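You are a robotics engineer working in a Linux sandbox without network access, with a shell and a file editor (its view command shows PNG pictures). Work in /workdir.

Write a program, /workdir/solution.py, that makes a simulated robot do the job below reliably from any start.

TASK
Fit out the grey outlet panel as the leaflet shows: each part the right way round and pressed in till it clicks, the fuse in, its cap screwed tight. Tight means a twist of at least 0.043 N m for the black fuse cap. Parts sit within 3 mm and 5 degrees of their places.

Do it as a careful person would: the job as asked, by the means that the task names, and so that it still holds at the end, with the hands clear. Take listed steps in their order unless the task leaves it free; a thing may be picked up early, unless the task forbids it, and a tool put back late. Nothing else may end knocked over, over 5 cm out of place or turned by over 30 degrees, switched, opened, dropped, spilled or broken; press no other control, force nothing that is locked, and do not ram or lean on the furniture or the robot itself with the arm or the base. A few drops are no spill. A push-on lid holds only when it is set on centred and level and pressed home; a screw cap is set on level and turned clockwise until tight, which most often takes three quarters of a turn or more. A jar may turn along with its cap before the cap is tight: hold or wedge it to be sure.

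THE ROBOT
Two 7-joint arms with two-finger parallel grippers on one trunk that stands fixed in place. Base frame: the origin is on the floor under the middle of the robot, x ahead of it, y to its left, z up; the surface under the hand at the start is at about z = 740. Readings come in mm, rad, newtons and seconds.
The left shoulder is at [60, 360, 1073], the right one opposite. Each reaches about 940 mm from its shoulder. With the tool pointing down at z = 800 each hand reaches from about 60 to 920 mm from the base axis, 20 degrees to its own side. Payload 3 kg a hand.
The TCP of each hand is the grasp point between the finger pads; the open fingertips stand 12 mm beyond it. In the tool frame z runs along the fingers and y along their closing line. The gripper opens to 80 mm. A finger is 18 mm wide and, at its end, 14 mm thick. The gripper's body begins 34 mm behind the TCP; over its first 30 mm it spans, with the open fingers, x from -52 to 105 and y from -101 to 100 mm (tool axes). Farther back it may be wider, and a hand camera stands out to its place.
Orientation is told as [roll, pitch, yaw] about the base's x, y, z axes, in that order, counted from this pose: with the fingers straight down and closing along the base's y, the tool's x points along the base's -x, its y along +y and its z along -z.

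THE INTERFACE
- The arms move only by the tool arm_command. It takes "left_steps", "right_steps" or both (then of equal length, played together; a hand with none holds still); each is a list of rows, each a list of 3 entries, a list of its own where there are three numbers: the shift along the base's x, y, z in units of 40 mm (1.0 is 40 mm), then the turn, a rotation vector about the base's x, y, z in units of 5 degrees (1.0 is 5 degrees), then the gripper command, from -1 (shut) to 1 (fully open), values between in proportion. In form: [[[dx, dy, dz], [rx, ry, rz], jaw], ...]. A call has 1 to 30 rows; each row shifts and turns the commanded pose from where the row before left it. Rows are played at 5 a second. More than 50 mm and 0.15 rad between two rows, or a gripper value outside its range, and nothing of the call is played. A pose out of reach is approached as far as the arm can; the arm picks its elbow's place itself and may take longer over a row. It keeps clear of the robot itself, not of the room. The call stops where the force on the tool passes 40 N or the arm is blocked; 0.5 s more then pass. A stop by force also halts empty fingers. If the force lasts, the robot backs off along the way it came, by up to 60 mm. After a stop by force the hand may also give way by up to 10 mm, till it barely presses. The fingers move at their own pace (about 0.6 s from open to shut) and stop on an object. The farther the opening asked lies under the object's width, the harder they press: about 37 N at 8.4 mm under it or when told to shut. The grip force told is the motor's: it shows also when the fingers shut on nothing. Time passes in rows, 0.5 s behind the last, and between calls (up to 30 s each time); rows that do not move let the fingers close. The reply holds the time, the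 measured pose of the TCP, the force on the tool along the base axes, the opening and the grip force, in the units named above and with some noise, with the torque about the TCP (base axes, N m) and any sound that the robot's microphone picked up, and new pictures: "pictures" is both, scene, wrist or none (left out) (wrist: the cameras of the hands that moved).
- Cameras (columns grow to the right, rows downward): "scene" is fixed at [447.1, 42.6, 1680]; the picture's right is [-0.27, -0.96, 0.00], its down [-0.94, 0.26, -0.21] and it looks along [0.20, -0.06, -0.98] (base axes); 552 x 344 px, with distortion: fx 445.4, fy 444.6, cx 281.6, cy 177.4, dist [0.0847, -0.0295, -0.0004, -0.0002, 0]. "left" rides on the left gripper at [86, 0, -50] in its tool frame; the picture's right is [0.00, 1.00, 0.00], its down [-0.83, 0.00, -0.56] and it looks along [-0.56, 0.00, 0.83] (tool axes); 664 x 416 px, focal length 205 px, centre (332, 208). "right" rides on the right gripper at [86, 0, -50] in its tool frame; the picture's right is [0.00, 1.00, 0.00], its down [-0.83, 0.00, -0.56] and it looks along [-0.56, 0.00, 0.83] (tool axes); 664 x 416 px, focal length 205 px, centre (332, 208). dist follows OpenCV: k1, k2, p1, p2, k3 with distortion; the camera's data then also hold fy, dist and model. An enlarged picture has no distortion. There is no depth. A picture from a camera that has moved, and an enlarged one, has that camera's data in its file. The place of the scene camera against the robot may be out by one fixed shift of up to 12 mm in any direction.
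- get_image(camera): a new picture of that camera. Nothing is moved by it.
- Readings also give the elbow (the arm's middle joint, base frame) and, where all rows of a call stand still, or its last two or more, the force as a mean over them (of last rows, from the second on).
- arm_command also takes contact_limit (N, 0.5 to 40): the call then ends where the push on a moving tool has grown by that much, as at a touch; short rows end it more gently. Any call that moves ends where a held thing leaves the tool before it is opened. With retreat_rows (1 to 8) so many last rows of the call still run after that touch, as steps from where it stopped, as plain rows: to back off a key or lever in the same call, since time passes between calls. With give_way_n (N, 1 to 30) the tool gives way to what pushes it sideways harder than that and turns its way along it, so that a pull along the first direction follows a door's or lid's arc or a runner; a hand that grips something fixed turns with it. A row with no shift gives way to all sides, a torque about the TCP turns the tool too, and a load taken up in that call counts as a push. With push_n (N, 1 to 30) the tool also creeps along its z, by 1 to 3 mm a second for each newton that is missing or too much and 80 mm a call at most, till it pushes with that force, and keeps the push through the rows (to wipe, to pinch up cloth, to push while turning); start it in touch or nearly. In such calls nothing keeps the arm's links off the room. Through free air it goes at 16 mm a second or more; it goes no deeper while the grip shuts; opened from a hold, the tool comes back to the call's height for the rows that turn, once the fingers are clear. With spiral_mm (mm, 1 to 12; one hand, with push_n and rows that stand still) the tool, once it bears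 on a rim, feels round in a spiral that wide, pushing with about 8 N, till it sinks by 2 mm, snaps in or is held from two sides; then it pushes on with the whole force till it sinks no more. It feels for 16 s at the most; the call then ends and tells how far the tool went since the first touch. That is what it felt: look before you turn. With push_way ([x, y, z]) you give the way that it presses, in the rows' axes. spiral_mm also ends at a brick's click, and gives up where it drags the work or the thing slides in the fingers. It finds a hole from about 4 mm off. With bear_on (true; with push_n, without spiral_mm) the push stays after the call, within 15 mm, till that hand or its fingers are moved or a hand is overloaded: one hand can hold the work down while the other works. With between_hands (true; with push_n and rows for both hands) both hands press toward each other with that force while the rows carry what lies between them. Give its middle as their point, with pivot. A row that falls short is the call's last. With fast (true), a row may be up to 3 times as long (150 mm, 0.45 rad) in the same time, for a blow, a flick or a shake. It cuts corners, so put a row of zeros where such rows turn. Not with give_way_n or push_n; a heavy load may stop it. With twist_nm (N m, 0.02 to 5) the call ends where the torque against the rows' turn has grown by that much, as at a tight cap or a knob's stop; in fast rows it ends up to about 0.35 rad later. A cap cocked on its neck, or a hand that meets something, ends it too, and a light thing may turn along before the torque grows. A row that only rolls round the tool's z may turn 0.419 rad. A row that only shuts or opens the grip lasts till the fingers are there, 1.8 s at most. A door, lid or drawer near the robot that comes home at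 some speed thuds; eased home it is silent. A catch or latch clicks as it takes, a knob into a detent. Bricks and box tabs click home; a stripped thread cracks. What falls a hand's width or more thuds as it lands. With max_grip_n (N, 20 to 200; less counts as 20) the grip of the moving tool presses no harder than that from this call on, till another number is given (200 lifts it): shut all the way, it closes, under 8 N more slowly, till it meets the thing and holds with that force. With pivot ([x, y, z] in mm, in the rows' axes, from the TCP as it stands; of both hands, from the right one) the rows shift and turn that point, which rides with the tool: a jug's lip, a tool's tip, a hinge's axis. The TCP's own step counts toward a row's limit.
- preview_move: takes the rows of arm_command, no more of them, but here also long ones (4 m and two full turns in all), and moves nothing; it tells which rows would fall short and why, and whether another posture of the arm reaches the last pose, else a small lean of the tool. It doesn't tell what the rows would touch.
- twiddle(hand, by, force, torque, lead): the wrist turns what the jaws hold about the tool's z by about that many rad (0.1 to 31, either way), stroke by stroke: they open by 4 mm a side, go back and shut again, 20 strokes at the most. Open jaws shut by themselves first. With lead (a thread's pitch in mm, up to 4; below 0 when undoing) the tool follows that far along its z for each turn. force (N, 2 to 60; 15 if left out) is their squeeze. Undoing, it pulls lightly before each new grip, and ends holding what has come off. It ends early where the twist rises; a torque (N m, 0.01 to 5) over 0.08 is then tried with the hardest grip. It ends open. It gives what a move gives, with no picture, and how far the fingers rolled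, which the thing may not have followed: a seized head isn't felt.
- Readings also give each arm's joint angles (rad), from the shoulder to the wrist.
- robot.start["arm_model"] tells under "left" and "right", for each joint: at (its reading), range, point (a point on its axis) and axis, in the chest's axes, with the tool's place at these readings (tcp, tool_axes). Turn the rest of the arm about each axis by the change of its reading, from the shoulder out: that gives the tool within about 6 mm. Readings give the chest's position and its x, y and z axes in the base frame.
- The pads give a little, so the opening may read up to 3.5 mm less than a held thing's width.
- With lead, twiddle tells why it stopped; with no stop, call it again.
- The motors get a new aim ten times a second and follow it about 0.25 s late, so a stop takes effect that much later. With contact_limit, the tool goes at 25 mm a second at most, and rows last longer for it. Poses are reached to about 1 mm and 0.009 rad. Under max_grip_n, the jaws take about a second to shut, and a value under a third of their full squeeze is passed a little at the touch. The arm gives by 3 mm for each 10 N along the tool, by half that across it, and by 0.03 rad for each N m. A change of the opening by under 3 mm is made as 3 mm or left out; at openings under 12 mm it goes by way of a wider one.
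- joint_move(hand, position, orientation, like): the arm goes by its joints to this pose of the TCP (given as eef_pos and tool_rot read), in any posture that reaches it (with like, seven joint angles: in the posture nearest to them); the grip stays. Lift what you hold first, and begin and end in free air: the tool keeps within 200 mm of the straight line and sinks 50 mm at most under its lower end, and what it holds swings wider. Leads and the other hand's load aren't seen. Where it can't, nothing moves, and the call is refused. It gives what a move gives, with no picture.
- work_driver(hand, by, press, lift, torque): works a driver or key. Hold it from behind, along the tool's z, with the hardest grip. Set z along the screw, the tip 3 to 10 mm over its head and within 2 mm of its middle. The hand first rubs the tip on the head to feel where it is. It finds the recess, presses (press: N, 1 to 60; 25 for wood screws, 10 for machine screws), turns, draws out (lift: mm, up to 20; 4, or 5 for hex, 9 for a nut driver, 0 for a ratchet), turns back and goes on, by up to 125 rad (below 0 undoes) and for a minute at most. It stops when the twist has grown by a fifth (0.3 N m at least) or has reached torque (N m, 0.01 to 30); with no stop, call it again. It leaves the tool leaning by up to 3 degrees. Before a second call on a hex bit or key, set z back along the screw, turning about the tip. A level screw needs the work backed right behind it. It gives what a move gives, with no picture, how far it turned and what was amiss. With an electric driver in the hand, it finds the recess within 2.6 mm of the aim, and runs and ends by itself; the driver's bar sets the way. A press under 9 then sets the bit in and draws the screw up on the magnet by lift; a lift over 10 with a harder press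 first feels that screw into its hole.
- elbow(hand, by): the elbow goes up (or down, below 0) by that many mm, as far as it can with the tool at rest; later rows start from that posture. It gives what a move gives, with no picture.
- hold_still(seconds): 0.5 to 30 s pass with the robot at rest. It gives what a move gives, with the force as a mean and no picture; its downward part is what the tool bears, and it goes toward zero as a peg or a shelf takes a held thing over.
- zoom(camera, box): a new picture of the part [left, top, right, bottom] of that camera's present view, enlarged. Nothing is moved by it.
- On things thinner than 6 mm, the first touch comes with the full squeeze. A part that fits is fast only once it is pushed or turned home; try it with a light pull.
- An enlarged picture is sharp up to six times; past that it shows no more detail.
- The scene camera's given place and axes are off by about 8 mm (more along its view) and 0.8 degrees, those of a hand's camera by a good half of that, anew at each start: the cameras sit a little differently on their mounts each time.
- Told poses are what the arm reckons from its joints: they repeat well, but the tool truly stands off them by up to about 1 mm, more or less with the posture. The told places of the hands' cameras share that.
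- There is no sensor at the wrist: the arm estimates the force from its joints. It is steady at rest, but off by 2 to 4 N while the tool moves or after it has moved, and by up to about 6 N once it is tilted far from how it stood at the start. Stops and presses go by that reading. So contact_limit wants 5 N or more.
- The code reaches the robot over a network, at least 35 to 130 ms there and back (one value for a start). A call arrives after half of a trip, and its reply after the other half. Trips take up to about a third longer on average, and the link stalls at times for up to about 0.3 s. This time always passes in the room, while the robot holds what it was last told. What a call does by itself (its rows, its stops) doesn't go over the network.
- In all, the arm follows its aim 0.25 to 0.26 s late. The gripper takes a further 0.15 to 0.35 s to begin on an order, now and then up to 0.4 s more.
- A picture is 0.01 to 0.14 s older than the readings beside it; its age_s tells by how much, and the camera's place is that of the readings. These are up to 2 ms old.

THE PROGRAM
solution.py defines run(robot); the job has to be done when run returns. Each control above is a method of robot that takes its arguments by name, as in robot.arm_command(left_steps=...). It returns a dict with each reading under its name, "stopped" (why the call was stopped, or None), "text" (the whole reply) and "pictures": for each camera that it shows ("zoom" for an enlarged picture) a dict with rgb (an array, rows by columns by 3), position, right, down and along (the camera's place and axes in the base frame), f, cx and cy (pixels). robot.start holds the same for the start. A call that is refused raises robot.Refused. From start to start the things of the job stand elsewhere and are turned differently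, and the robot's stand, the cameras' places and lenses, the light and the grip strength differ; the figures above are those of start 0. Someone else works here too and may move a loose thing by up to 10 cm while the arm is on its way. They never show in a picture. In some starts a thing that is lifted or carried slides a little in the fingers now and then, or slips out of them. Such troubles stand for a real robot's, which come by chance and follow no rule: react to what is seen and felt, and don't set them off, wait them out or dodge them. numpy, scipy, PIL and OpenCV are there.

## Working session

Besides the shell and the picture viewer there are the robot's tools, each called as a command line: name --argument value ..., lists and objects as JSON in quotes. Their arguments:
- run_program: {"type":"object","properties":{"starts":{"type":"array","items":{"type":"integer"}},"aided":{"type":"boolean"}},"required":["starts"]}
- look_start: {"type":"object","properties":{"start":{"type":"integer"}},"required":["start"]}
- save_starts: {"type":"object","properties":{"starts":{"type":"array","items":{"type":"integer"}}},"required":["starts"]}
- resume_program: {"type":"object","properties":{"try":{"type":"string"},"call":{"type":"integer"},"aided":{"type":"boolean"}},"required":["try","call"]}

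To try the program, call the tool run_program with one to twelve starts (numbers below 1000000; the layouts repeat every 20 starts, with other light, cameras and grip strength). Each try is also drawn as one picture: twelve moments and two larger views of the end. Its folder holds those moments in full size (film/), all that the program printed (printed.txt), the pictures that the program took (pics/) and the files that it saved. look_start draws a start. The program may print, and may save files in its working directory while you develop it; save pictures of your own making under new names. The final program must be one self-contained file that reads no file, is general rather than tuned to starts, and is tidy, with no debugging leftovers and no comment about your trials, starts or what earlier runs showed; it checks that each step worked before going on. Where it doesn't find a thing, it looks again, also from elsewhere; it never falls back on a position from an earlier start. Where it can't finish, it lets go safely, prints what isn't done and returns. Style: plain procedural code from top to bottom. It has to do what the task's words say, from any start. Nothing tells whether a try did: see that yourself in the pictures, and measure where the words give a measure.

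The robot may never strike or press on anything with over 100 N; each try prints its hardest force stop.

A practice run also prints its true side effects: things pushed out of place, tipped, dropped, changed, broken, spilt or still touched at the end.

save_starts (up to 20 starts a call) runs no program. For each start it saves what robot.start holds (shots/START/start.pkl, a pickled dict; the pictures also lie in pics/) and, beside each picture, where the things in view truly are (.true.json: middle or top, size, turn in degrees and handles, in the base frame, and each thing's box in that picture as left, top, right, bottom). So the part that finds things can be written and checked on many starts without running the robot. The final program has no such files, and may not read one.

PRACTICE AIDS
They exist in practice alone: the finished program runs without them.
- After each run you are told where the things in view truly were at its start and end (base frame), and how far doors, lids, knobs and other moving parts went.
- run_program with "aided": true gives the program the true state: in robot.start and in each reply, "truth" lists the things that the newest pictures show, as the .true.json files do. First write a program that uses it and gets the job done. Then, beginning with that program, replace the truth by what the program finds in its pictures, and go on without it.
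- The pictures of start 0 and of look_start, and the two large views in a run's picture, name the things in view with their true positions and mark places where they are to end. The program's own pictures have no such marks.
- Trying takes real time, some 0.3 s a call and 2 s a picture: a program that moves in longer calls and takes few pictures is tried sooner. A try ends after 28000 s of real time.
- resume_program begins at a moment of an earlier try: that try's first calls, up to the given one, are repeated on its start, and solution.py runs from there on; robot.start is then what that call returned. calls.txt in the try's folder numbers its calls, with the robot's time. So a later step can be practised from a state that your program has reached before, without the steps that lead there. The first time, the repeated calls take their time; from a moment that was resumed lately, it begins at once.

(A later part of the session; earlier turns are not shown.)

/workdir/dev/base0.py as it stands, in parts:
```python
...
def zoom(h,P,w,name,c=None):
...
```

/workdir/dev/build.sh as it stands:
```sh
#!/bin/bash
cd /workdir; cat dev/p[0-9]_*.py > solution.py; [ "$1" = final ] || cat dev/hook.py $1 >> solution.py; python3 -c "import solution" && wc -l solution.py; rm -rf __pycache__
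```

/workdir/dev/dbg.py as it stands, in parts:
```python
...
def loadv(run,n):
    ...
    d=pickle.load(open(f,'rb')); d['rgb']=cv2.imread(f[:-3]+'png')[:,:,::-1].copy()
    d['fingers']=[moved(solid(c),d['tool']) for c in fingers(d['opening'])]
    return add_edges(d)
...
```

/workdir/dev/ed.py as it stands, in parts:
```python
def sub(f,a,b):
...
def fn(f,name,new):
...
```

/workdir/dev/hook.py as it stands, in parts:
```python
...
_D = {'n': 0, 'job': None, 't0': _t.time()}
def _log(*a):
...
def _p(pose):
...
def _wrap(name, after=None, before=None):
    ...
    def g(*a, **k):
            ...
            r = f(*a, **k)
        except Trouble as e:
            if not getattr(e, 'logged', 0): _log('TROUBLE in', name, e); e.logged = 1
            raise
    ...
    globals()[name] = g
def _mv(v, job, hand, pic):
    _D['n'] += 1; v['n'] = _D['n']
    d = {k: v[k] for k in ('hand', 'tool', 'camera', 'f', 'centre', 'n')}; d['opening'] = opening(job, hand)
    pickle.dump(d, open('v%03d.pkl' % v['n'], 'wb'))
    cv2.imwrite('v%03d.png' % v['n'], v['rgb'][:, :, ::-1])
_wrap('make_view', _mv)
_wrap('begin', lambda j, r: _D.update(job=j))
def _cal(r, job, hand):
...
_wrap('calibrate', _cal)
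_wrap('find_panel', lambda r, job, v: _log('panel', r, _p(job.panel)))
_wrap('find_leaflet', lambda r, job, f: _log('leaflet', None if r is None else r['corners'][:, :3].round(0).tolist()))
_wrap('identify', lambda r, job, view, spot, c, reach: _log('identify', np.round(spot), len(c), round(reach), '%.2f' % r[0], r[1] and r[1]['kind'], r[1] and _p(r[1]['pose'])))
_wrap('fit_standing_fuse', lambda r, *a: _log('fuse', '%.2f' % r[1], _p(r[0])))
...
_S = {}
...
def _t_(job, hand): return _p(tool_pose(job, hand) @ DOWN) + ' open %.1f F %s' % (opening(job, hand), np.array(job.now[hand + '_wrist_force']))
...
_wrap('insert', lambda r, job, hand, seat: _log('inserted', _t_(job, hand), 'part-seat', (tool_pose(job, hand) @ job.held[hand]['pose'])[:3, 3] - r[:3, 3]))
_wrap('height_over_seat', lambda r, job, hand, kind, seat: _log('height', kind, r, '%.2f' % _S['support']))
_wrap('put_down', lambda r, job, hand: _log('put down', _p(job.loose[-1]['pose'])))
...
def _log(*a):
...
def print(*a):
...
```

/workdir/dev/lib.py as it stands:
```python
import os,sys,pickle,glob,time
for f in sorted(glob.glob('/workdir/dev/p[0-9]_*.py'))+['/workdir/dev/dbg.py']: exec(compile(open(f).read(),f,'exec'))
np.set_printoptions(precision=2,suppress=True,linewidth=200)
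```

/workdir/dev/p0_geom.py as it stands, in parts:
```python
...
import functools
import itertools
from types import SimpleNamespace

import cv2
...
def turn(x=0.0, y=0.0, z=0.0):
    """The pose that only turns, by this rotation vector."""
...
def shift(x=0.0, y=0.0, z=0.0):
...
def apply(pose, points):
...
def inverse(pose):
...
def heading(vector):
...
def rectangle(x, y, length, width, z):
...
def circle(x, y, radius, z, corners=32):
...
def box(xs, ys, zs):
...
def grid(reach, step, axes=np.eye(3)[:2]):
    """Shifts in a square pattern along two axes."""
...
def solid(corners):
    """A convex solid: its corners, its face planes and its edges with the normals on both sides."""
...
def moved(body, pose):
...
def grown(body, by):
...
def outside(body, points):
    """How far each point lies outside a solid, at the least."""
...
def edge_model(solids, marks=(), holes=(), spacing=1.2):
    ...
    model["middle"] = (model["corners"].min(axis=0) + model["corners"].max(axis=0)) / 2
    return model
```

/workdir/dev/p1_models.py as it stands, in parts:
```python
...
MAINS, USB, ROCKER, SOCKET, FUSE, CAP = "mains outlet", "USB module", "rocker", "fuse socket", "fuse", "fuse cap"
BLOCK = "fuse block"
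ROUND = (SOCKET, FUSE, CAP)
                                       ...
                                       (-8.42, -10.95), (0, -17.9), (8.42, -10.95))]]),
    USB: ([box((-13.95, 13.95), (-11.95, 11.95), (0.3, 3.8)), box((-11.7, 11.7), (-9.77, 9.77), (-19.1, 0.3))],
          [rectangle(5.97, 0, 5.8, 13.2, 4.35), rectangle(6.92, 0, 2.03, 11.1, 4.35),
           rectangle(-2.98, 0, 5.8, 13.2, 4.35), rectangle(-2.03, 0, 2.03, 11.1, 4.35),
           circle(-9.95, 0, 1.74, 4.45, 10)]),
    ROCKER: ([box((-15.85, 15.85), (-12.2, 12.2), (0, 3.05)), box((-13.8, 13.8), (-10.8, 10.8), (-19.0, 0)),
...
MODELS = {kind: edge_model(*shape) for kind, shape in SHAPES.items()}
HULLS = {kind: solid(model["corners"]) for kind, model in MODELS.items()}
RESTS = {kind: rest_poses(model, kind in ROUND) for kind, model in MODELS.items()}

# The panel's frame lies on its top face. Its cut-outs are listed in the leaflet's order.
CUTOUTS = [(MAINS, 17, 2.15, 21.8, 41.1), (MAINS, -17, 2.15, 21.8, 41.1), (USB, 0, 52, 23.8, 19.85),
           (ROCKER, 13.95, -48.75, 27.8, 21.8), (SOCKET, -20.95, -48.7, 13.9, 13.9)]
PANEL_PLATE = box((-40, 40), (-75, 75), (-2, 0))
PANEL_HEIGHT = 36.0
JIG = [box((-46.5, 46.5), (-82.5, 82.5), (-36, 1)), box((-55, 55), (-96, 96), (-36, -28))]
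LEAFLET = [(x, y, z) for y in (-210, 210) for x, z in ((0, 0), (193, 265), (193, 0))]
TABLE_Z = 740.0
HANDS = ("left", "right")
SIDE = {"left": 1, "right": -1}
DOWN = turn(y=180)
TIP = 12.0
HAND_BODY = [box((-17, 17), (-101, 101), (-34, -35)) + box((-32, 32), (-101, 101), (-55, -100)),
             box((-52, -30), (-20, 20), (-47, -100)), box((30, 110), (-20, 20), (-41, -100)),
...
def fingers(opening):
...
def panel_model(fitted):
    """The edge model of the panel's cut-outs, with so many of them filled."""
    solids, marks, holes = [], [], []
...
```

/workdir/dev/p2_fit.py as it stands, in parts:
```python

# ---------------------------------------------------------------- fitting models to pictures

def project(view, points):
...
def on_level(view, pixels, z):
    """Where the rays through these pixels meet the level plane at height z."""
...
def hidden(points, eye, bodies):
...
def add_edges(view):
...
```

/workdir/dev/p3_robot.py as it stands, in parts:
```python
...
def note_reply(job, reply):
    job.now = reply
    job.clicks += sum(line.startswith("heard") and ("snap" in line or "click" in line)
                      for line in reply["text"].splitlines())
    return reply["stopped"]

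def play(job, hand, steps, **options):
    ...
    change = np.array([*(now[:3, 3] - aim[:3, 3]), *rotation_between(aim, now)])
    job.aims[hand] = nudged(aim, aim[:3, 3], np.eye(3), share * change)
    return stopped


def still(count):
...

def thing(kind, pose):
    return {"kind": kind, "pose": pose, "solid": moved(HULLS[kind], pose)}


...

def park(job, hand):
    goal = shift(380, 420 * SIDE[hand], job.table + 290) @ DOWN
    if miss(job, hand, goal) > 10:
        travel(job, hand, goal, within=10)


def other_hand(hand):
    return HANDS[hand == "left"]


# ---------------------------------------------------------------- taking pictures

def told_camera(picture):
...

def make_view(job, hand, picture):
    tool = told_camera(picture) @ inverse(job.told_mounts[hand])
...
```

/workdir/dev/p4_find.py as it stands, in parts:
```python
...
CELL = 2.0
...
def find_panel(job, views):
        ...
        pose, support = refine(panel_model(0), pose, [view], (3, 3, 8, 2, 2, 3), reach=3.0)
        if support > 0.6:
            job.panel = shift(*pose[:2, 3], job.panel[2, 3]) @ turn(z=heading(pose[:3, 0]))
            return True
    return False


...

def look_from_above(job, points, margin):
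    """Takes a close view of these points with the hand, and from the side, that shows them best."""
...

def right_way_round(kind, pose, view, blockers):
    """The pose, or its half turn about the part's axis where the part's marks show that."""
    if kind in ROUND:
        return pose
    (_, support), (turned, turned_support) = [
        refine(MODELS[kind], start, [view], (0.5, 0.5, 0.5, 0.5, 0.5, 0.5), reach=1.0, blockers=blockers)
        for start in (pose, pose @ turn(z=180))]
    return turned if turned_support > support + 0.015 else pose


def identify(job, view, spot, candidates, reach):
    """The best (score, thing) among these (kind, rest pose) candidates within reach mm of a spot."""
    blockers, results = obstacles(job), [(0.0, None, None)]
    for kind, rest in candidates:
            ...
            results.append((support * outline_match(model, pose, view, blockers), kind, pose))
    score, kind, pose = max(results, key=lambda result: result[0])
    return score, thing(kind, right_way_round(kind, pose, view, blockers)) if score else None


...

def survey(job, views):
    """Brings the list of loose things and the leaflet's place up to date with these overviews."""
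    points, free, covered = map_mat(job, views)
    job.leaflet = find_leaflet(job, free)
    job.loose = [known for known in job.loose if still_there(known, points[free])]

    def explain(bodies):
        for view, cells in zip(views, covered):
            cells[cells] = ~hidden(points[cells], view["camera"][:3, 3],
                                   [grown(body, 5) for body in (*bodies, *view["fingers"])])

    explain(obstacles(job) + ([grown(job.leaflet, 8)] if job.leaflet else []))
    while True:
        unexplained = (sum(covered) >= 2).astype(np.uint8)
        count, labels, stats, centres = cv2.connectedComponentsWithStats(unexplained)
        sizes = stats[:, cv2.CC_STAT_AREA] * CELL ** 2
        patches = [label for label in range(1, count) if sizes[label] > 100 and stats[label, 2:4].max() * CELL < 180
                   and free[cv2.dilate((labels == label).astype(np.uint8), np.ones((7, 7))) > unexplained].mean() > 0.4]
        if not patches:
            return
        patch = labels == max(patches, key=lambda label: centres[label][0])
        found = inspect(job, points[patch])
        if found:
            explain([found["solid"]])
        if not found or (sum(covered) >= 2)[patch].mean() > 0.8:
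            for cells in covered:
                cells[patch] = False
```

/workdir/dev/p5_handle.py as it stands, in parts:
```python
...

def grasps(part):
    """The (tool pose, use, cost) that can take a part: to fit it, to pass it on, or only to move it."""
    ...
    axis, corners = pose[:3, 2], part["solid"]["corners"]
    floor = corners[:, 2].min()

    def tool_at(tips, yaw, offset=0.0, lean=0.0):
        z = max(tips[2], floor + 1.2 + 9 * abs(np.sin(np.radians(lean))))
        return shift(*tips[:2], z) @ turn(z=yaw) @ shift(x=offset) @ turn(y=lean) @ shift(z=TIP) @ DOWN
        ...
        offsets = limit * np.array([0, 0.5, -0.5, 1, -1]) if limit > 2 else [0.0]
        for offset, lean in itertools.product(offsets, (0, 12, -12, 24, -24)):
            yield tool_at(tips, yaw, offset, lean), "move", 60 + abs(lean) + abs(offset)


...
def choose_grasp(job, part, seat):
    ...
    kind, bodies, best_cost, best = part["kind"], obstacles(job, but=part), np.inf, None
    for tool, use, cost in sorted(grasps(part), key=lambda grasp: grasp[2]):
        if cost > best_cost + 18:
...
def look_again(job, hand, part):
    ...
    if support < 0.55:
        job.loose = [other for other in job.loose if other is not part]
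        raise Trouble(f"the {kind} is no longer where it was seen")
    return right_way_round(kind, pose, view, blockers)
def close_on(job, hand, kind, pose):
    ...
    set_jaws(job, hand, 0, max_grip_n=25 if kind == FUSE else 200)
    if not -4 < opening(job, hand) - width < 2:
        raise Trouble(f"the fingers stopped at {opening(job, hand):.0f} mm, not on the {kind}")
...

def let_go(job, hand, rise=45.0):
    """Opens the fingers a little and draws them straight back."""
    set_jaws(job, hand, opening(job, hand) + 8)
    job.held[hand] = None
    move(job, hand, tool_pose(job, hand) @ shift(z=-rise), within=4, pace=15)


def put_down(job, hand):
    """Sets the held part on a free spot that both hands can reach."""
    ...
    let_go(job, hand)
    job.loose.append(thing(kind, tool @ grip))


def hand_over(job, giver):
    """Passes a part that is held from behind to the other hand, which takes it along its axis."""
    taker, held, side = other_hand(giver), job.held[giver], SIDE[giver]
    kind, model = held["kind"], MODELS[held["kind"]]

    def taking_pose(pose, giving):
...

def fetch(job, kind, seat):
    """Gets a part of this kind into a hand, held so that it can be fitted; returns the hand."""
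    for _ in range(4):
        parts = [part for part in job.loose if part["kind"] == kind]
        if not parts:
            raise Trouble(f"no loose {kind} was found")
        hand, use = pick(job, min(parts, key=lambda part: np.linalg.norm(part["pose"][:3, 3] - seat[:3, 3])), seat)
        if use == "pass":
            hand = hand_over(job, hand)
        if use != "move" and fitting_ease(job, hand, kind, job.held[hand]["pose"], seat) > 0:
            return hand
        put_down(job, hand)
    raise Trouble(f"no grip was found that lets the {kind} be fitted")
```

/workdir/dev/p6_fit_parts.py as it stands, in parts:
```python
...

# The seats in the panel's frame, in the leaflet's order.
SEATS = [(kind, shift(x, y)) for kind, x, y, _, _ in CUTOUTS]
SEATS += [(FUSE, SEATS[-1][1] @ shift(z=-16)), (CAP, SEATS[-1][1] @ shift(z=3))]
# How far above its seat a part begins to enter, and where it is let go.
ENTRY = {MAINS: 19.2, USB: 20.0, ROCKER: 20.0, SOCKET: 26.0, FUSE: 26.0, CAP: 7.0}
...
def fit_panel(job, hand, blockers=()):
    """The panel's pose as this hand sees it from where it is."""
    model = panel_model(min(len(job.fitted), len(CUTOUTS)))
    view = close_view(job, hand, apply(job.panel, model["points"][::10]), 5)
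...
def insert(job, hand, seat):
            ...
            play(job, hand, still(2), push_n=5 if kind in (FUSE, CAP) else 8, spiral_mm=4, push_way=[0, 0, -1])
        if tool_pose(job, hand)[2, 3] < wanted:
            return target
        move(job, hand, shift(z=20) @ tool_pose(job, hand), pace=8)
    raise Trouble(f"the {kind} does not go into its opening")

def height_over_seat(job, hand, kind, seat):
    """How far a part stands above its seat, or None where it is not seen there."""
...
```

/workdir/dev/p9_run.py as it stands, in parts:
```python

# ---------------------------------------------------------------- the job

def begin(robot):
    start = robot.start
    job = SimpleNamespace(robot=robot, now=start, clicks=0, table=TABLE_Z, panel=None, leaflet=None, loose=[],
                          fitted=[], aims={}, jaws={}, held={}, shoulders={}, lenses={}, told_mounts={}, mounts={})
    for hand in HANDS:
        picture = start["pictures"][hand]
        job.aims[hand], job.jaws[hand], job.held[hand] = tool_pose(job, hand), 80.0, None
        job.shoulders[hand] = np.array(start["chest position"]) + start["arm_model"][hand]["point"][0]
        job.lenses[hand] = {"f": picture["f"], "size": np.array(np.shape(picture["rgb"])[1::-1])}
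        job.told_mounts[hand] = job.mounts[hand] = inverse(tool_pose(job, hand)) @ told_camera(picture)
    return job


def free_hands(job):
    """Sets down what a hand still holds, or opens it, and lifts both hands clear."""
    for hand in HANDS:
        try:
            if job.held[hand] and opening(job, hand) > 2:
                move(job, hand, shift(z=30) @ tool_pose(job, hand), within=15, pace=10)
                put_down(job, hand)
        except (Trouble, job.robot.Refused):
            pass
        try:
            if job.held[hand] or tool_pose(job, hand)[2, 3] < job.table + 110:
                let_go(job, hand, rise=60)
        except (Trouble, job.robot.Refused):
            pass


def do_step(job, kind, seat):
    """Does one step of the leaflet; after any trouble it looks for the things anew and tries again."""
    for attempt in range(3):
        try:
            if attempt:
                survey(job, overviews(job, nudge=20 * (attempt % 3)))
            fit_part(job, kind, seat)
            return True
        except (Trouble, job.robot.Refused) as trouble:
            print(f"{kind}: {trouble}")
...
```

```bash
cd /workdir; cat > /tmp/t1.py <<'E'
exec(open('/workdir/dev/lib.py').read())
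import re
for run in ['017_start1','017_start3','017_start5','017_start6','017_start8','017_start10']:
    L=open('/workdir/runs/%s/log.txt'%run).read().split('\n')
    k=0; out=[]
    for a,b in zip(L,L[1:]):
        if '] height' in b:
            n=int(re.search(r'v(\d+)\]',a).group(1)); m=re.search(r'\(([-\d.]+) ([-\d.]+) ([-\d.]+) yaw ([-\d.]+)',a); x,y,z,yaw=map(float,m.groups())
            view=loadv(run,n); k+=1
            if k==7: break
            panel=shift(x,y,z)@turn(z=yaw)
            kind,seat=SEATS[k]; seen=panel@seat
            blockers=[moved(solid(PANEL_PLATE),panel)]+[moved(HULLS[kk],panel@s) for kk,s in SEATS[:k] if kind!=CAP or kk!=FUSE]
            heights = np.outer(np.arange(-2, 14, 0.25), (0, 0, 1))
            r=search(MODELS[kind], view, [seen], heights, 0.4, blockers)
            if not r: out.append('none'); continue
            pose, support = refine(MODELS[kind], r[0][1], [view], (0.1, 0.1, 2, 1, 1, 0.5), reach=1.0, blockers=blockers)
            out.append('%s %.2f h%.1f'%(kind[-6:],support,pose[2,3]-seen[2,3]))
    print(run,out)
E
python3 /tmp/t1.py
```

```text
017_start1 ['outlet 0.42 h-2.9', 'none', 'rocker 0.22 h-1.9', 'socket 0.31 h-0.6', 'none', 'se cap 0.36 h9.8']
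017_start3 ['outlet 0.26 h3.7', 'module 0.41 h3.0', 'rocker 0.32 h14.1', 'socket 0.27 h4.3', 'fuse 0.41 h-2.3', 'se cap 0.29 h13.2']
017_start5 ['outlet 0.36 h-1.3', 'module 0.27 h3.0', 'rocker 0.18 h-2.0', 'socket 0.21 h4.2', 'fuse 0.44 h-2.2', 'se cap 0.25 h-2.8']
017_start6 ['outlet 0.40 h4.3', 'module 0.37 h3.4', 'rocker 0.32 h0.7', 'socket 0.28 h4.4', 'fuse 0.40 h-2.6', 'se cap 0.26 h13.8']
017_start8 ['outlet 0.24 h4.5', 'module 0.24 h4.4', 'rocker 0.26 h-2.0', 'socket 0.25 h3.9', 'fuse 0.55 h-2.4', 'se cap 0.28 h-1.6']
017_start10 ['outlet 0.36 h-1.4', 'module 0.26 h2.6', 'rocker 0.25 h1.5', 'socket 0.16 h3.4', 'fuse 0.44 h-2.8', 'se cap 0.29 h13.6']
```

```bash
cd /workdir; cp -r dev dev_bak1; cat > /tmp/e1.py <<'E'
exec(open('/workdir/dev/ed.py').read())
sub('p0_geom.py','import itertools\n','import itertools\nfrom contextlib import suppress\n')
sub('p0_geom.py','    return model\n\n\n\n','    return model\n\n\n')
sub('p2_fit.py',' < 2)))\n\n\n\n',' < 2)))\n\n\n')
sub('p2_fit.py','# ---------------------------------------------------------------- fitting models','\n# ---------------------------------------------------------------- fitting models')
sub('p1_models.py','(-82.5, 82.5), (-36, 1))','(-82.5, 82.5), (-36, 0))')
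sub('p1_models.py','''USB: ([box((-13.95, 13.95), (-11.95, 11.95), (0.3, 3.8)), box((-11.7, 11.7), (-9.77, 9.77), (-19.1, 0.3))],
          [rectangle(5.97, 0, 5.8, 13.2, 4.35), rectangle(6.92, 0, 2.03, 11.1, 4.35),
           rectangle(-2.98, 0, 5.8, 13.2, 4.35), rectangle(-2.03, 0, 2.03, 11.1, 4.35),
           circle(-9.95, 0, 1.74, 4.45, 10)]),''','''USB: ([box((-13.95, 13.95), (-11.95, 11.95), (0.6, 4.1)), box((-11.7, 11.7), (-9.77, 9.77), (-18.8, 0.6))],
          [rectangle(5.97, 0, 5.8, 13.2, 4.65), rectangle(6.92, 0, 2.03, 11.1, 4.65),
           rectangle(-2.98, 0, 5.8, 13.2, 4.65), rectangle(-2.03, 0, 2.03, 11.1, 4.65),
           circle(-9.95, 0, 1.74, 4.75, 10)]),''')
sub('p1_models.py','''
# The panel's frame lies''','''# The half turns after which a part looks the same but for its marks.
HALF_TURNS = {MAINS: turn(z=180), USB: turn(z=180), ROCKER: turn(z=180), CAP: shift(z=16.8) @ turn(x=180)}

# The panel's frame lies''')
sub('p1_models.py','DOWN = turn(y=180)\n','DOWN = turn(y=180)\nEASY_POSTURE = [0.0, -0.3, 0.0, 2.3, 0.0, 1.0, 0.0]\n')

# --- robot layer
sub('p3_robot.py','''    job.aims[hand] = nudged(aim, aim[:3, 3], np.eye(3), share * change)
''','''    job.aims[hand] = nudged(aim, aim[:3, 3], np.eye(3), share * change)
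    if stopped and "left the tool" in stopped:
        raise Trouble(f"the part slipped out of the {hand} hand")
''')
fn('p3_robot.py','park','''
def park(job, hand):
    """Takes a hand out of the way, and unwinds its arm if the shoulder has twisted."""
    goal = shift(380, 420 * SIDE[hand], job.table + 290) @ DOWN
    if miss(job, hand, goal) > 10:
        travel(job, hand, goal, within=40)
    if np.abs(job.now[f"{hand}_joint angles"])[[0, 2, 4]].max() > 0.8:
        with suppress(job.robot.Refused):
            note_reply(job, job.robot.joint_move(hand=hand, position=goal[:3, 3].tolist(), orientation=[0, 0, 0],
                                                 like=EASY_POSTURE))
            job.aims[hand] = tool_pose(job, hand)
''')
sub('p3_robot.py','''def thing(kind, pose):
    return {"kind": kind, "pose": pose, "solid": moved(HULLS[kind], pose)}
''','''def thing(kind, pose, score=1.0):
    if kind == FUSE and pose[2, 2] < -0.5:
        pose = pose @ shift(*2 * MODELS[FUSE]["middle"]) @ turn(x=180)
    return {"kind": kind, "pose": pose, "solid": moved(HULLS[kind], pose), "score": score}


def forget(job, *things):
    job.loose = [other for other in job.loose if all(other is not gone for gone in things)]
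''')
s=open('/workdir/dev/p3_robot.py').read()
i=s.index('def make_view(')
s=s[:i]+'''def make_view(picture, camera, **more):
    return add_edges({"rgb": np.asarray(picture["rgb"]), "camera": camera, "f": picture["f"],
                      "centre": np.array([picture["cx"], picture["cy"]]) - 0.5, **more})


def hand_view(job, hand, picture):
    tool = told_camera(picture) @ inverse(job.told_mounts[hand])
    in_sight = [moved(solid(corners), tool) for corners in fingers(opening(job, hand))]
    return make_view(picture, tool @ job.mounts[hand], hand=hand, tool=tool, fingers=in_sight)


def zoom_on(job, name, camera, points, margin):
    """An enlarged picture of these points, with a margin in mm round them."""
    whole = job.robot.start["pictures"][name]
    full = np.array(np.shape(whole["rgb"])[1::-1])
    pixels = project({"camera": camera, "f": whole["f"], "centre": np.array([whole["cx"], whole["cy"]])},
                     np.vstack([points + step for step in margin * np.vstack([np.eye(3), -np.eye(3)])]))
    low, high = pixels.min(axis=0), pixels.max(axis=0)
    size = full * np.clip(((high - low) / full).max(), 1 / 6, 0.95)
    corner = np.clip((low + high - size) / 2, 0, full - size)
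    return job.robot.zoom(camera=name, box=[int(v) for v in (*corner, *(corner + size))])["pictures"]["zoom"]


def wide_view(job, hand):
    return hand_view(job, hand, job.robot.get_image(camera=hand)["pictures"][hand])


def close_view(job, hand, points, margin):
    return hand_view(job, hand, zoom_on(job, hand, tool_pose(job, hand) @ job.mounts[hand], points, margin))


def scene_view(job, points):
    """An enlarged view of these points from the fixed camera, with both hands out of the way."""
    for hand in HANDS:
        park(job, hand)
    picture = zoom_on(job, "scene", told_camera(job.robot.start["pictures"]["scene"]), points, 45)
    return make_view(picture, told_camera(picture), fingers=[], points=points)
'''
open('/workdir/dev/p3_robot.py','w').write(s)

# --- finding
sub('p4_find.py','''        if support > 0.6:
            job.panel = shift(*pose[:2, 3], job.panel[2, 3]) @ turn(z=heading(pose[:3, 0]))
            return True
    return False
''','''        if support > 0.6:
            job.panel = shift(*pose[:2, 3], job.panel[2, 3]) @ turn(z=heading(pose[:3, 0]))
            return
    raise Trouble("the panel was not found")
''')
fn('p4_find.py','look_from_above','''
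def look_from_above(job, points, margin, height=115.0, aside=0.0):
    """Takes a close view of these points with the hand, and from the side, that shows them best."""
    middle, bodies, options = points.mean(axis=0), obstacles(job), []
    for hand, yaw, back in itertools.product(HANDS, (0, 45, -45, 90, -90), (-10, 40, 90)):
        tool = shift(middle[0], middle[1] + aside, job.table + height) @ turn(z=yaw) @ shift(x=-back) @ DOWN
        if spare_reach(job, hand, tool) > 5 and clearance(tool, 80, bodies) > 15:
            unseen = hidden(points, (tool @ job.mounts[hand])[:3, 3], bodies).mean()
            cost = 100 * unseen + 0.2 * back + 0.1 * abs(yaw) + 0.02 * abs(middle[1] - job.shoulders[hand][1])
            options.append((cost, hand, tool))
    if not options:
        return None
    _, hand, tool = min(options, key=lambda option: option[0])
    park(job, other_hand(hand))
    job.jaws[hand] = 80.0
    travel(job, hand, tool, within=10)
    return close_view(job, hand, points, margin)
''')
fn('p4_find.py','right_way_round','''
def right_way_round(kind, pose, view, blockers):
    """The pose, or its half turn where the part's marks show that."""
    if kind not in HALF_TURNS:
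        return pose
    (_, support), (turned, turned_support) = [
        refine(MODELS[kind], start, [view], (0.5, 0.5, 0.5, 0.5, 0.5, 0.5), reach=1.0, blockers=blockers)
        for start in (pose, pose @ HALF_TURNS[kind])]
    return turned if turned_support > support + 0.015 else pose
''')
sub('p4_find.py','''    """The best (score, thing) among these (kind, rest pose) candidates within reach mm of a spot."""''','''    """The thing, among these (kind, rest pose) candidates, that fits best within reach mm of a spot."""''')
sub('p4_find.py','results = obstacles(job), [(0.0, None, None)]','results = obstacles(job), []')
sub('p4_find.py','''    score, kind, pose = max(results, key=lambda result: result[0])
    return score, thing(kind, right_way_round(kind, pose, view, blockers)) if score else None
''','''    score, kind, pose = max(results, key=lambda result: result[0], default=(0.0, *candidates[0]))
    return thing(kind, right_way_round(kind, pose, view, blockers), score)
''')
fn('p4_find.py','inspect','''
def missing(job, kind):
    """Whether fewer loose things of this kind are known than the steps to come need."""
    needed = 1 if kind == BLOCK else sum(other == kind for other, _ in SEATS[len(job.fitted):])
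    return sum(other["kind"] == kind for other in job.loose) < needed


def inspect(job, points):
    """Looks at a patch of the table that is not mat, and notes what lies there."""
    view = look_from_above(job, points[::5] + (0, 0, 8), 16)
    if view is None:
        return None
    spot, reach = (*points[:, :2].mean(axis=0), job.table), np.clip(np.ptp(points, axis=0).max() / 2.5, 9, 27)
    every = [(kind, rest) for kind in MODELS for rest in RESTS[kind] if kind != BLOCK or rest[2, 2] > 0.9]
    likely = [(kind, rest) for kind, rest in every if missing(job, kind)]
    if len(likely) > 12:
        likely = [(kind, rest) for kind, rest in likely
                  if (abs(rest[2, 2]) < 0.5 if kind == SOCKET else rest[2, 2] > 0.9)]
    found = identify(job, view, spot, likely or every, 9)
    if found["score"] < 0.7:
        found = identify(job, view, spot, every, reach)
    if found["score"] < 0.45:
        return None
    if found["kind"] == BLOCK and missing(job, FUSE):
        pose, support = fit_standing_fuse(found["pose"] @ shift(0, -22, 4), view, [found["solid"]])
        if support > 0.6:
            job.loose.append(thing(FUSE, pose, support))
    job.loose.append(found)
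    return found
''')
fn('p4_find.py','survey','''
def survey(job, views):
    """Brings the loose things and the leaflet's place up to date; returns the spots that stay unexplained."""
    points, free, covered = map_mat(job, views)
    job.leaflet = find_leaflet(job, free) or job.leaflet
    job.loose = [known for known in job.loose if still_there(known, points[free])]
    puzzles = []

    def explain(bodies):
        for view, cells in zip(views, covered):
            cells[cells] = ~hidden(points[cells], view["camera"][:3, 3],
                                   [grown(body, 5) for body in (*bodies, *view["fingers"])])

    def amid_mat(patch, unexplained):
        ring = cv2.dilate(patch.astype(np.uint8), np.ones((7, 7))) > unexplained
        return free[ring].mean() > 0.4 and patch[1:-1, 1:-1].sum() == patch.sum()

    explain(obstacles(job) + ([grown(job.leaflet, 8)] if job.leaflet else []))
    while True:
        unexplained = (sum(covered) >= 2).astype(np.uint8)
        count, labels, stats, centres = cv2.connectedComponentsWithStats(unexplained)
        patches = [label for label in range(1, count) if stats[label, cv2.CC_STAT_AREA] * CELL ** 2 > 100
                   and stats[label, 2:4].max() * CELL < 180 and amid_mat(labels == label, unexplained)]
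        if not patches:
            return puzzles
        patch = labels == max(patches, key=lambda label: centres[label][0])
        found = inspect(job, points[patch])
        if found:
            explain([found["solid"]])
        else:
            puzzles.append(points[patch].mean(axis=0))
        if not found or (sum(covered) >= 2)[patch].mean() > 0.8:
            for cells in covered:
                cells[patch] = False


def stands(job):
    """The solids that a part may fall onto."""
    return [moved(solid(JIG[0]), job.panel)] + [other["solid"] for other in job.loose if other["kind"] == BLOCK]


def changed_spots(job, before):
    """Where the fixed camera shows a change on or beside the panel and the fuse block, the largest first."""
    after = scene_view(job, before["points"])
    seen, _ = best_fit(panel_model(len(job.fitted)), before, [job.panel], grid(36, 1.5), 1.5, (3, 3, 0.1, 0.1, 0.1, 1))
    change = np.abs(after["smooth"] - before["smooth"]).max(axis=2) / (before["smooth"].mean(axis=2) + 60)
    mask = cv2.morphologyEx((change > 0.15).astype(np.uint8), cv2.MORPH_CLOSE, np.ones((9, 9), np.uint8))
    count, _, stats, centres = cv2.connectedComponentsWithStats(mask)
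    spots = []
    for label in sorted(range(1, count), key=lambda label: -stats[label, cv2.CC_STAT_AREA]):
        for body in stands(job):
            top = body["corners"][:, 2].max()
            spot = on_level(after, centres[label], top + 8) + job.panel[:3, 3] - seen[:3, 3]
            gap = outside(body, spot[None] - (0, 0, 9))[0]
            if stats[label, cv2.CC_STAT_AREA] > 15 and gap < 25:
                spots.append(np.array([*spot[:2], top if gap < 0 else job.table + 8]))
    return spots


def locate(job, kind, spot):
    """Seeks a part that may lie any way up near a spot, in two views of it; notes it if it is there."""
    model, middle = MODELS[kind], spot + (0, 0, 10)
    views = [look_from_above(job, middle[None], 45, 200, aside) for aside in (45, -45)]
    if None in views:
        return
    spins = Rotation.random(600 if kind in ROUND else 4000, random_state=0).as_rotvec(degrees=True)
    poses = [shift(*middle) @ turn(*spin) @ shift(*-model["middle"]) for spin in spins]
    fits = []
    for _, pose in search(model, views[0], poses, grid(15, 1.5), 1.5)[:50]:
        pose, _ = refine(model, pose, views[:1], (3, 3, 3, 8, 8, 8), reach=3.0)
        ray = apply(pose, model["middle"]) - views[0]["camera"][:3, 3]
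        for _, start in search(model, views[1], [pose], np.outer(np.arange(-0.15, 0.15, 0.004), ray), 0.8):
            fits.append(refine(model, start, views, (2, 2, 3, 4, 4, 4)))
    pose, support = max(fits, key=lambda fit: fit[1], default=(None, 0.0))
    if support > 0.55:
        job.loose.append(thing(kind, right_way_round(kind, pose, views[0], ()), support))
''')
sub('p1_models.py','''    """The edge model of the panel's cut-outs, with so many of them filled."""''','''    """The edge model of the panel's cut-outs after so many steps."""''')

# --- handling
sub('p5_handle.py','    floor = corners[:, 2].min()\n','    floor = max(corners[:, 2].min(), table)\n')
sub('p5_handle.py','def grasps(part):','def grasps(part, table):')
sub('p5_handle.py','sorted(grasps(part),','sorted(grasps(part, job.table),')
sub('p5_handle.py','floor + 1.2 + 9','floor + (1.2 if kind == FUSE else 2.0) + 9')
sub('p5_handle.py','''        for offset, lean in itertools.product(offsets, (0, 12, -12, 24, -24)):
            yield tool_at(tips, yaw, offset, lean), "move", 60 + abs(lean) + abs(offset)
''','''        for offset, lean, rise in itertools.product(offsets, (0, 12, -12, 24, -24), (0, 2, 5, 9)):
            tool = shift(z=rise) @ tool_at(tips, yaw, offset, lean)
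            if tool[2, 3] - TIP < corners[:, 2].max() - 3:
                yield tool, "move", 60 + abs(lean) + abs(offset) + 4 * rise
''')
sub('p5_handle.py','''        job.loose = [other for other in job.loose if other is not part]
        raise Trouble(f"the {kind} is no longer''','''        forget(job, part)
        raise Trouble(f"the {kind} is no longer''')
sub('p5_handle.py','''    job.loose = [other for other in job.loose if other is not part]
    move(job, hand, shift(z=45)''','''    forget(job, part)
    if kind == CAP and np.linalg.norm(part["pose"][:3, 3] - seat[:3, 3]) < 8:
        note_reply(job, job.robot.twiddle(hand=hand, by=-31, force=15, lead=-1.0))
        job.aims[hand] = tool_pose(job, hand)
        set_jaws(job, hand, 0)
    move(job, hand, shift(z=45)''')
sub('p5_handle.py','''    if not -4 < opening(job, hand) - width < 2:''','''    if not 0.7 * width - 2 < opening(job, hand) < width + 2.5:''')
fn('p5_handle.py','let_go','''
def let_go(job, hand, rise=45.0):
    """Opens the fingers a little, if they are shut, and draws them straight back."""
    job.held[hand] = None
    if job.jaws[hand] == 0:
        set_jaws(job, hand, opening(job, hand) + 8)
    move(job, hand, tool_pose(job, hand) @ shift(z=-rise), within=4, pace=15)
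''')
sub('p5_handle.py','''    job.loose.append(thing(kind, tool @ grip))
''','''    job.loose.append(thing(kind, tool @ grip))


def held_from_behind(held):
    """Whether the fingers leave the front of the part free for the other hand."""
    pads = apply(inverse(held["pose"]), box((-9, 9), (0,), (TIP, -8)))
    return pads[:, 2].max() < TIPS_AT[held["kind"]] - 1 and held["pose"][2, 2] > -0.3
''')
fn('p5_handle.py','fetch','''
def fetch(job, kind, seat):
    """Gets a part of this kind into a hand, held so that it can be fitted; returns the hand."""
    for _ in range(5):
        parts = sorted((part for part in job.loose if part["kind"] == kind), key=lambda part: -part["score"])
        if not parts:
            raise Trouble(f"no loose {kind} was found")
        nearest = min(parts[:needed(job, kind)], key=lambda part: np.linalg.norm(part["pose"][:3, 3] - seat[:3, 3]))
        hand, use = pick(job, nearest, seat)
        if use == "pass" and held_from_behind(job.held[hand]):
            hand = hand_over(job, hand)
        if use != "move" and fitting_ease(job, hand, kind, job.held[hand]["pose"], seat) > 0:
            return hand
        put_down(job, hand)
    raise Trouble(f"no grip was found that lets the {kind} be fitted")
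''')
fn('p4_find.py','missing','''
def needed(job, kind):
    """How many loose things of this kind the steps to come need."""
    return 1 if kind == BLOCK else sum(other == kind for other, _ in SEATS[len(job.fitted):])


def missing(job, kind):
    return sum(other["kind"] == kind for other in job.loose) < needed(job, kind)
''')
# seats belong with the panel's model
seats='''# The seats in the panel's frame, in the leaflet's order.
SEATS = [(kind, shift(x, y)) for kind, x, y, _, _ in CUTOUTS]
SEATS += [(FUSE, SEATS[-1][1] @ shift(z=-16)), (CAP, SEATS[-1][1] @ shift(z=3))]
'''
sub('p6_fit_parts.py',seats,'')
sub('p1_models.py','PANEL_PLATE =',seats+'PANEL_PLATE =')
sub('p6_fit_parts.py','panel_model(min(len(job.fitted), len(CUTOUTS)))','panel_model(len(job.fitted))')
sub('p6_fit_parts.py','''        if tool_pose(job, hand)[2, 3] < wanted:
            return target
''','''        if tool_pose(job, hand)[2, 3] < wanted:
            return target
''')
s=open('/workdir/dev/p6_fit_parts.py').read()
s=s[:s.index('def height_over_seat(')]+'''def look_at_seat(job, hand, kind, seat):
    """The seat as this hand sees it, and how far a part stands above it (None where none is seen there)."""
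    model, tool = MODELS[kind], tool_pose(job, hand)
    target = seat_on(job.panel, seat)
    job.jaws[hand] = 50.0
    travel(job, hand, shift(*target[:2, 3], job.panel[2, 3] + 75) @ turn(z=heading(tool[:3, 1]) - 90) @ DOWN)
    target = seat_on(fit_panel(job, hand, [moved(HULLS[kind], target)]), seat)
    blockers = [moved(solid(PANEL_PLATE), target @ inverse(seat))]
    blockers += [part["solid"] for part in job.fitted if kind != CAP or part["kind"] != FUSE]
    view = close_view(job, hand, apply(target, model["corners"]), 8)
    heights = np.outer(np.arange(-2, 14, 0.25), (0, 0, 1))
    pose, support = best_fit(model, view, [target], heights, 0.5, (0.1, 0.1, 2, 1, 1, 0.5), blockers)
    if support < 0.65 or (kind != CAP and right_way_round(kind, pose, view, blockers) is not pose):
        return target, None
    return target, pose[2, 3] - target[2, 3]


def press(job, hand, kind, target):
    """Presses a part that stands in its opening, harder and harder, till it clicks."""
    top, width = PRESS[kind]
    yaw = -90 * SIDE[hand] if kind == ROCKER else 90 * round(heading(tool_pose(job, hand)[:3, 1]) / 90 - 1)
    tool = target @ shift(z=top + TIP) @ turn(z=yaw) @ DOWN
    job.jaws[hand] = width
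    move(job, hand, at_height(tool_pose(job, hand), tool[2, 3] + 25), shift(z=25) @ tool)
    creep(job, hand, shift(z=9) @ tool, pace=4)
    creep(job, hand, tool, pace=3)
    for force in (14, 20, 26, 30, 30):
        if not job.clicked:
            play(job, hand, still(8), push_n=force)
    move(job, hand, shift(z=40) @ tool_pose(job, hand), within=15, pace=15)


def screw_tight(job, hand):
    """Turns the cap till it stands a firm twist, then makes sure with a firmer one."""
    job.held[hand] = None
    for torque in (0.075, 0.1):
        for _ in range(6):
            stopped = note_reply(job, job.robot.twiddle(hand=hand, by=25, force=15, torque=torque, lead=1.0))
            job.aims[hand], job.jaws[hand] = tool_pose(job, hand), opening(job, hand) + 2
            if stopped:
                break
        if not stopped or "twist" not in stopped:
            raise Trouble("the cap does not get tight")


def fasten(job, hand, kind, seat, target):
    """Presses a part that stands in its opening home, if its kind needs that, and checks that it is home."""
    if kind in PRESS:
        press(job, hand, kind, target)
    _, height = look_at_seat(job, hand, kind, seat)
    if height is None or abs(height) > (0.6 if kind in PRESS and not job.clicked else 1.5):
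        raise Trouble(f"the {kind} is not home")


def fit_part(job, kind, seat):
    """Fetches a part and fits it."""
    hand = fetch(job, kind, seat_on(job.panel, seat))
    job.clicked = False
    target = insert(job, hand, seat)
    if kind == CAP:
        screw_tight(job, hand)
    let_go(job, hand, rise=25)
    fasten(job, hand, kind, seat, target)
'''
open('/workdir/dev/p6_fit_parts.py','w').write(s)
sub('p3_robot.py','''    job.clicks += sum(line.startswith("heard") and ("snap" in line or "click" in line)
                      for line in reply["text"].splitlines())
''','''    job.clicked |= any(line.startswith("heard") and ("snap" in line or "click" in line)
                       for line in reply["text"].splitlines())
''')
open('/workdir/dev/p9_run.py','w').write('''

# ---------------------------------------------------------------- the job

def begin(robot):
    start = robot.start
    job = SimpleNamespace(robot=robot, now=start, clicked=False, table=TABLE_Z, panel=None, leaflet=None, loose=[],
                          fitted=[], aims={}, jaws={}, held={}, shoulders={}, told_mounts={}, mounts={})
    for hand in HANDS:
        job.aims[hand], job.jaws[hand], job.held[hand] = tool_pose(job, hand), 80.0, None
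        job.shoulders[hand] = np.array(start["chest position"]) + start["arm_model"][hand]["point"][0]
        job.told_mounts[hand] = inverse(tool_pose(job, hand)) @ told_camera(start["pictures"][hand])
    return job


def free_hands(job):
    """Sets down what a hand still holds, or opens it, and takes both hands out of the way."""
    for hand in sorted(HANDS, key=lambda hand: job.held[hand] is not None):
        for _ in range(2):
            with suppress(Trouble, job.robot.Refused):
                if job.held[hand] and not job.held[other_hand(hand)]:
                    creep(job, hand, shift(z=25) @ tool_pose(job, hand), pace=5)
                    if opening(job, hand) > 2:
                        put_down(job, hand)
                    job.held[hand] = None
        with suppress(Trouble, job.robot.Refused):
            if job.held[hand] or tool_pose(job, hand)[2, 3] < job.table + 200:
                let_go(job, hand, rise=60)
            park(job, hand)


def get_ready(job):
    """Finds the panel, calibrates the hand cameras on it and finds the parts; returns whether that worked."""
    for attempt in range(4):
        try:
            job.mounts = dict(job.told_mounts)
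            views = overviews(job, nudge=20 * attempt)
            find_panel(job, views)
            for hand in HANDS:
                calibrate(job, hand)
            survey(job, views)
            return True
        except (Trouble, job.robot.Refused) as trouble:
            print(f"Looking round: {trouble}")
            free_hands(job)
    return False


def find_again(job, kind, before, nudge):
    """Seeks the parts of a kind anew: on the mat, then wherever one may have fallen, then among the others."""
    forget(job, *(other for other in job.loose if other["kind"] in (kind, BLOCK if kind == FUSE else kind)))
    views = overviews(job, nudge)
    puzzles = survey(job, views)
    if missing(job, kind):
        for spot in (changed_spots(job, before) + puzzles)[:4]:
            if missing(job, kind):
                locate(job, kind, spot)
    if missing(job, kind):
        job.loose = []
        survey(job, views)


def recover(job, kind, seat, before, nudge):
    """Goes on with a step after trouble, from wherever its part is now."""
    hand, height = HANDS[int((job.panel @ seat)[1, 3] < 0)], None
    with suppress(Trouble):
        target, height = look_at_seat(job, hand, kind, seat)
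    if height is None:
        find_again(job, kind, before, nudge)
    elif kind in PRESS or (kind == FUSE and height < 1.5):
        return fasten(job, hand, kind, seat, target)
    else:
        forget(job, *(other for other in job.loose if other["kind"] == kind))
        job.loose.append(thing(kind, shift(z=height) @ target))
    return fit_part(job, kind, seat)


def do_step(job, kind, seat):
    """Does one step of the leaflet, with further attempts after any trouble; returns whether it is done."""
    before, job.clicked = None, False
    for attempt in range(10):
        try:
            if before is None:
                before = scene_view(job, np.vstack([body["corners"] for body in stands(job)]))
                fit_part(job, kind, seat)
            else:
                recover(job, kind, seat, before, nudge=20 * (attempt % 4))
            job.fitted.append(thing(kind, seat_on(job.panel, seat)))
            return True
        except (Trouble, job.robot.Refused) as trouble:
            print(f"The {kind}: {trouble}")
            free_hands(job)
    return False


def run(robot):
    job = begin(robot)
    if get_ready(job):
        for kind, seat in SEATS:
            if not do_step(job, kind, seat):
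                break
    free_hands(job)
    left = [kind for kind, _ in SEATS[len(job.fitted):]]
    print(f"Not fitted: {', '.join(left)}." if left else "The panel is fitted out.")
''')
E
python3 /tmp/e1.py
cat > /tmp/e2.py <<'E'
exec(open('/workdir/dev/ed.py').read())
sub('hook.py','''def _mv(v, job, hand, pic):
    _D['n'] += 1; v['n'] = _D['n']
    d = {k: v[k] for k in ('hand', 'tool', 'camera', 'f', 'centre', 'n')}; d['opening'] = opening(job, hand)
''','''def _mv(v, *a, **k):
    _D['n'] += 1; v['n'] = _D['n']
    d = {k: v[k] for k in ('hand', 'tool', 'camera', 'f', 'centre', 'n') if k in v}; d['opening'] = opening(_D['job'], v['hand']) if 'hand' in v else 0
''')
sub('hook.py',"""_wrap('begin', lambda j, r: _D.update(job=j))""","""class _Count:
    def __init__(s, robot): s.r = robot; s.n = 0; s.start = robot.start; s.Refused = robot.Refused
    def __getattr__(s, name):
        f = getattr(s.r, name)
        def g(**k):
            s.n += 1
            try: return f(**k)
            except s.Refused as e: _log('REFUSED', name, e); raise
        return g
def _bg(j, r): _D.update(job=j); j.robot = _Count(r)
_wrap('begin', _bg)
def _step(job, kind, seat):
    _log('STEP', len(job.fitted), kind, 'call', job.robot.n)
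    pickle.dump(({k: v for k, v in vars(job).items() if k != 'robot'}, job.robot.start, job.robot.n), open('step%d.pkl' % len(job.fitted), 'wb'))
_wrap('do_step', None, _step)""")
sub('hook.py',"""_log('identify', np.round(spot), len(c), round(reach), '%.2f' % r[0], r[1] and r[1]['kind'], r[1] and _p(r[1]['pose'])))""","""_log('identify', np.round(spot), len(c), round(reach), '%.2f' % r['score'], r['kind'], _p(r['pose'])))
_wrap('changed_spots', lambda r, *a: _log('changed', r))
_wrap('locate', lambda r, job, kind, spot: _log('locate', spot, job.loose[-1]['kind'], '%.2f' % job.loose[-1]['score'], _p(job.loose[-1]['pose'])) if job.loose else _log('locate none'))
_wrap('park', lambda r, job, hand: _S.get('q') and _log('unwound', hand, _S['q'], job.now[hand + '_joint angles']), lambda job, hand: _S.update(q=None))
_wrap('travel', lambda r, job, hand, *a, **k: _S.update(q=job.now[hand + '_joint angles'] if np.abs(job.now[hand + '_joint angles'])[[0, 2, 4]].max() > 0.8 else None))""")
sub('hook.py',"""_wrap('height_over_seat', lambda r, job, hand, kind, seat: _log('height', kind, r, '%.2f' % _S['support']))""","""_wrap('look_at_seat', lambda r, job, hand, kind, seat: _log('height', kind, r[1] and round(r[1], 2), '%.2f' % _S['support']))""")
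sub('hook.py',"""_log('panel', r, _p(job.panel))""","""_log('panel', _p(job.panel))""")
sub('hook.py',"""        except Trouble as e:
            if not getattr(e, 'logged', 0): _log('TROUBLE in', name, e); e.logged = 1""","""        except Trouble as e:
            if not getattr(e, 'logged', 0): _log('TROUBLE in', name, e, [_t_(_D['job'], h) for h in HANDS]); e.logged = 1""")
sub('dbg.py',"""d['fingers']=[moved(solid(c),d['tool']) for c in fingers(d['opening'])]""","""d['fingers']=[moved(solid(c),d['tool']) for c in fingers(d['opening'])] if 'tool' in d else []""")
E
python3 /tmp/e2.py; dev/build.sh; python3 -m pyflakes solution.py 2>&1 | head
```

```text
1342 solution.py
python3.13: No module named pyflakes
Traceback (most recent call last):
  File "/tmp/e1.py", line 3, in <module>
    sub('p0_geom.py','    return model\n\n\n\n','    return model\n\n\n')
    ~~~^^^^^^^^^^^^^^^^^^^^^^^^^^^^^^^^^^^^^^^^^^^^^^^^^^^^^^^^^^^^^^^^^^
  File "<string>", line 2, in sub
AssertionError: ('p0_geom.py', '    return model\n\n\n\n', 0)
```

```bash
cd /workdir; sed -i '2,3d' /tmp/e1.py; python3 /tmp/e1.py && dev/build.sh; tail -c 200 dev/p0_geom.py | cat -A | tail -4; head -c 200 dev/p1_models.py | cat -A | head -5
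```

```text
1497 solution.py
l["corners"] = np.vstack([body["corners"] for body in solids]) if solids else model["points"]$
    model["middle"] = (model["corners"].min(axis=0) + model["corners"].max(axis=0)) / 2$
    return model$
$
$
$
def rest_poses(model, is_round):$
    """The poses in which a model can lie on the level z = 0, with its middle over the origin."""$
    hull, poses = solid(model["corners"]), {}$
```

run_program --starts '[11,12]'

```text
start 11: the program ran to its end; ended at 775 s after 375 calls; force stops 0; side effects: none; picture: runs/020_start11/film.png
truly, at the start (base frame, mm): white cartridge fuse middle [675.0, -312.0, 760.0], turned 90.0 degrees; black mains outlet middle [597.0, 130.0, 752.0], turned 171.0 degrees; black mains outlet middle [670.0, 214.0, 752.0], turned -86.0 degrees; grey usb module middle [671.0, 120.0, 752.0], turned -143.0 degrees; red rocker middle [538.0, -56.0, 754.0], turned 65.0 degrees; black fuse socket middle [603.0, -279.0, 749.0], turned -163.0 degrees; black fuse cap middle [561.0, -198.0, 748.0], turned -52.0 degrees; grey outlet panel middle [630.0, -70.0, 775.0], turned -90.0 degrees
truly, at the end (base frame, mm): white cartridge fuse middle [609.0, -119.0, 776.0], turned 91.0 degrees; black mains outlet middle [647.0, -68.0, 768.0], turned -90.0 degrees; black mains outlet middle [613.0, -68.0, 768.0], turned -90.0 degrees; grey usb module middle [630.0, -18.0, 768.0], turned -90.0 degrees; red rocker middle [644.0, -119.0, 771.0], turned -90.0 degrees; black fuse socket middle [609.0, -119.0, 768.0], turned 70.0 degrees; black fuse cap middle [609.0, -119.0, 788.0], turned -67.0 degrees
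The rocker: no loose rocker was found
The fuse socket: the left hand cannot get to [ 610. -118.  839.]
The fuse socket: the fuse socket is no longer where it was seen
The panel is fitted out.

start 12: the program ran to its end; ended at 564 s after 275 calls; force stops 0; side effects: none; picture: runs/020_start12/film.png
truly, at the start (base frame, mm): black mains outlet middle [667.0, 162.0, 752.0], turned -90.0 degrees; black mains outlet middle [568.0, 226.0, 752.0], turned -151.0 degrees; grey usb module middle [730.0, 131.0, 752.0], turned 67.0 degrees; red rocker middle [494.0, -94.0, 754.0], turned 22.0 degrees; black fuse socket middle [628.0, 81.0, 749.0], turned 67.0 degrees; black fuse cap middle [546.0, -273.0, 748.0], turned 26.0 degrees; grey outlet panel middle [630.0, -70.0, 775.0], turned -90.0 degrees
truly, at the end (base frame, mm): white cartridge fuse middle [609.0, -119.0, 776.0], turned -44.0 degrees; black mains outlet middle [647.0, -68.0, 768.0], turned -90.0 degrees; black mains outlet middle [613.0, -68.0, 768.0], turned -90.0 degrees; grey usb module middle [630.0, -18.0, 768.0], turned -90.0 degrees; red rocker middle [644.0, -119.0, 771.0], turned -90.0 degrees; black fuse socket middle [609.0, -119.0, 768.0], turned 3.0 degrees; black fuse cap middle [609.0, -119.0, 788.0], turned 27.0 degrees
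The panel is fitted out.
```

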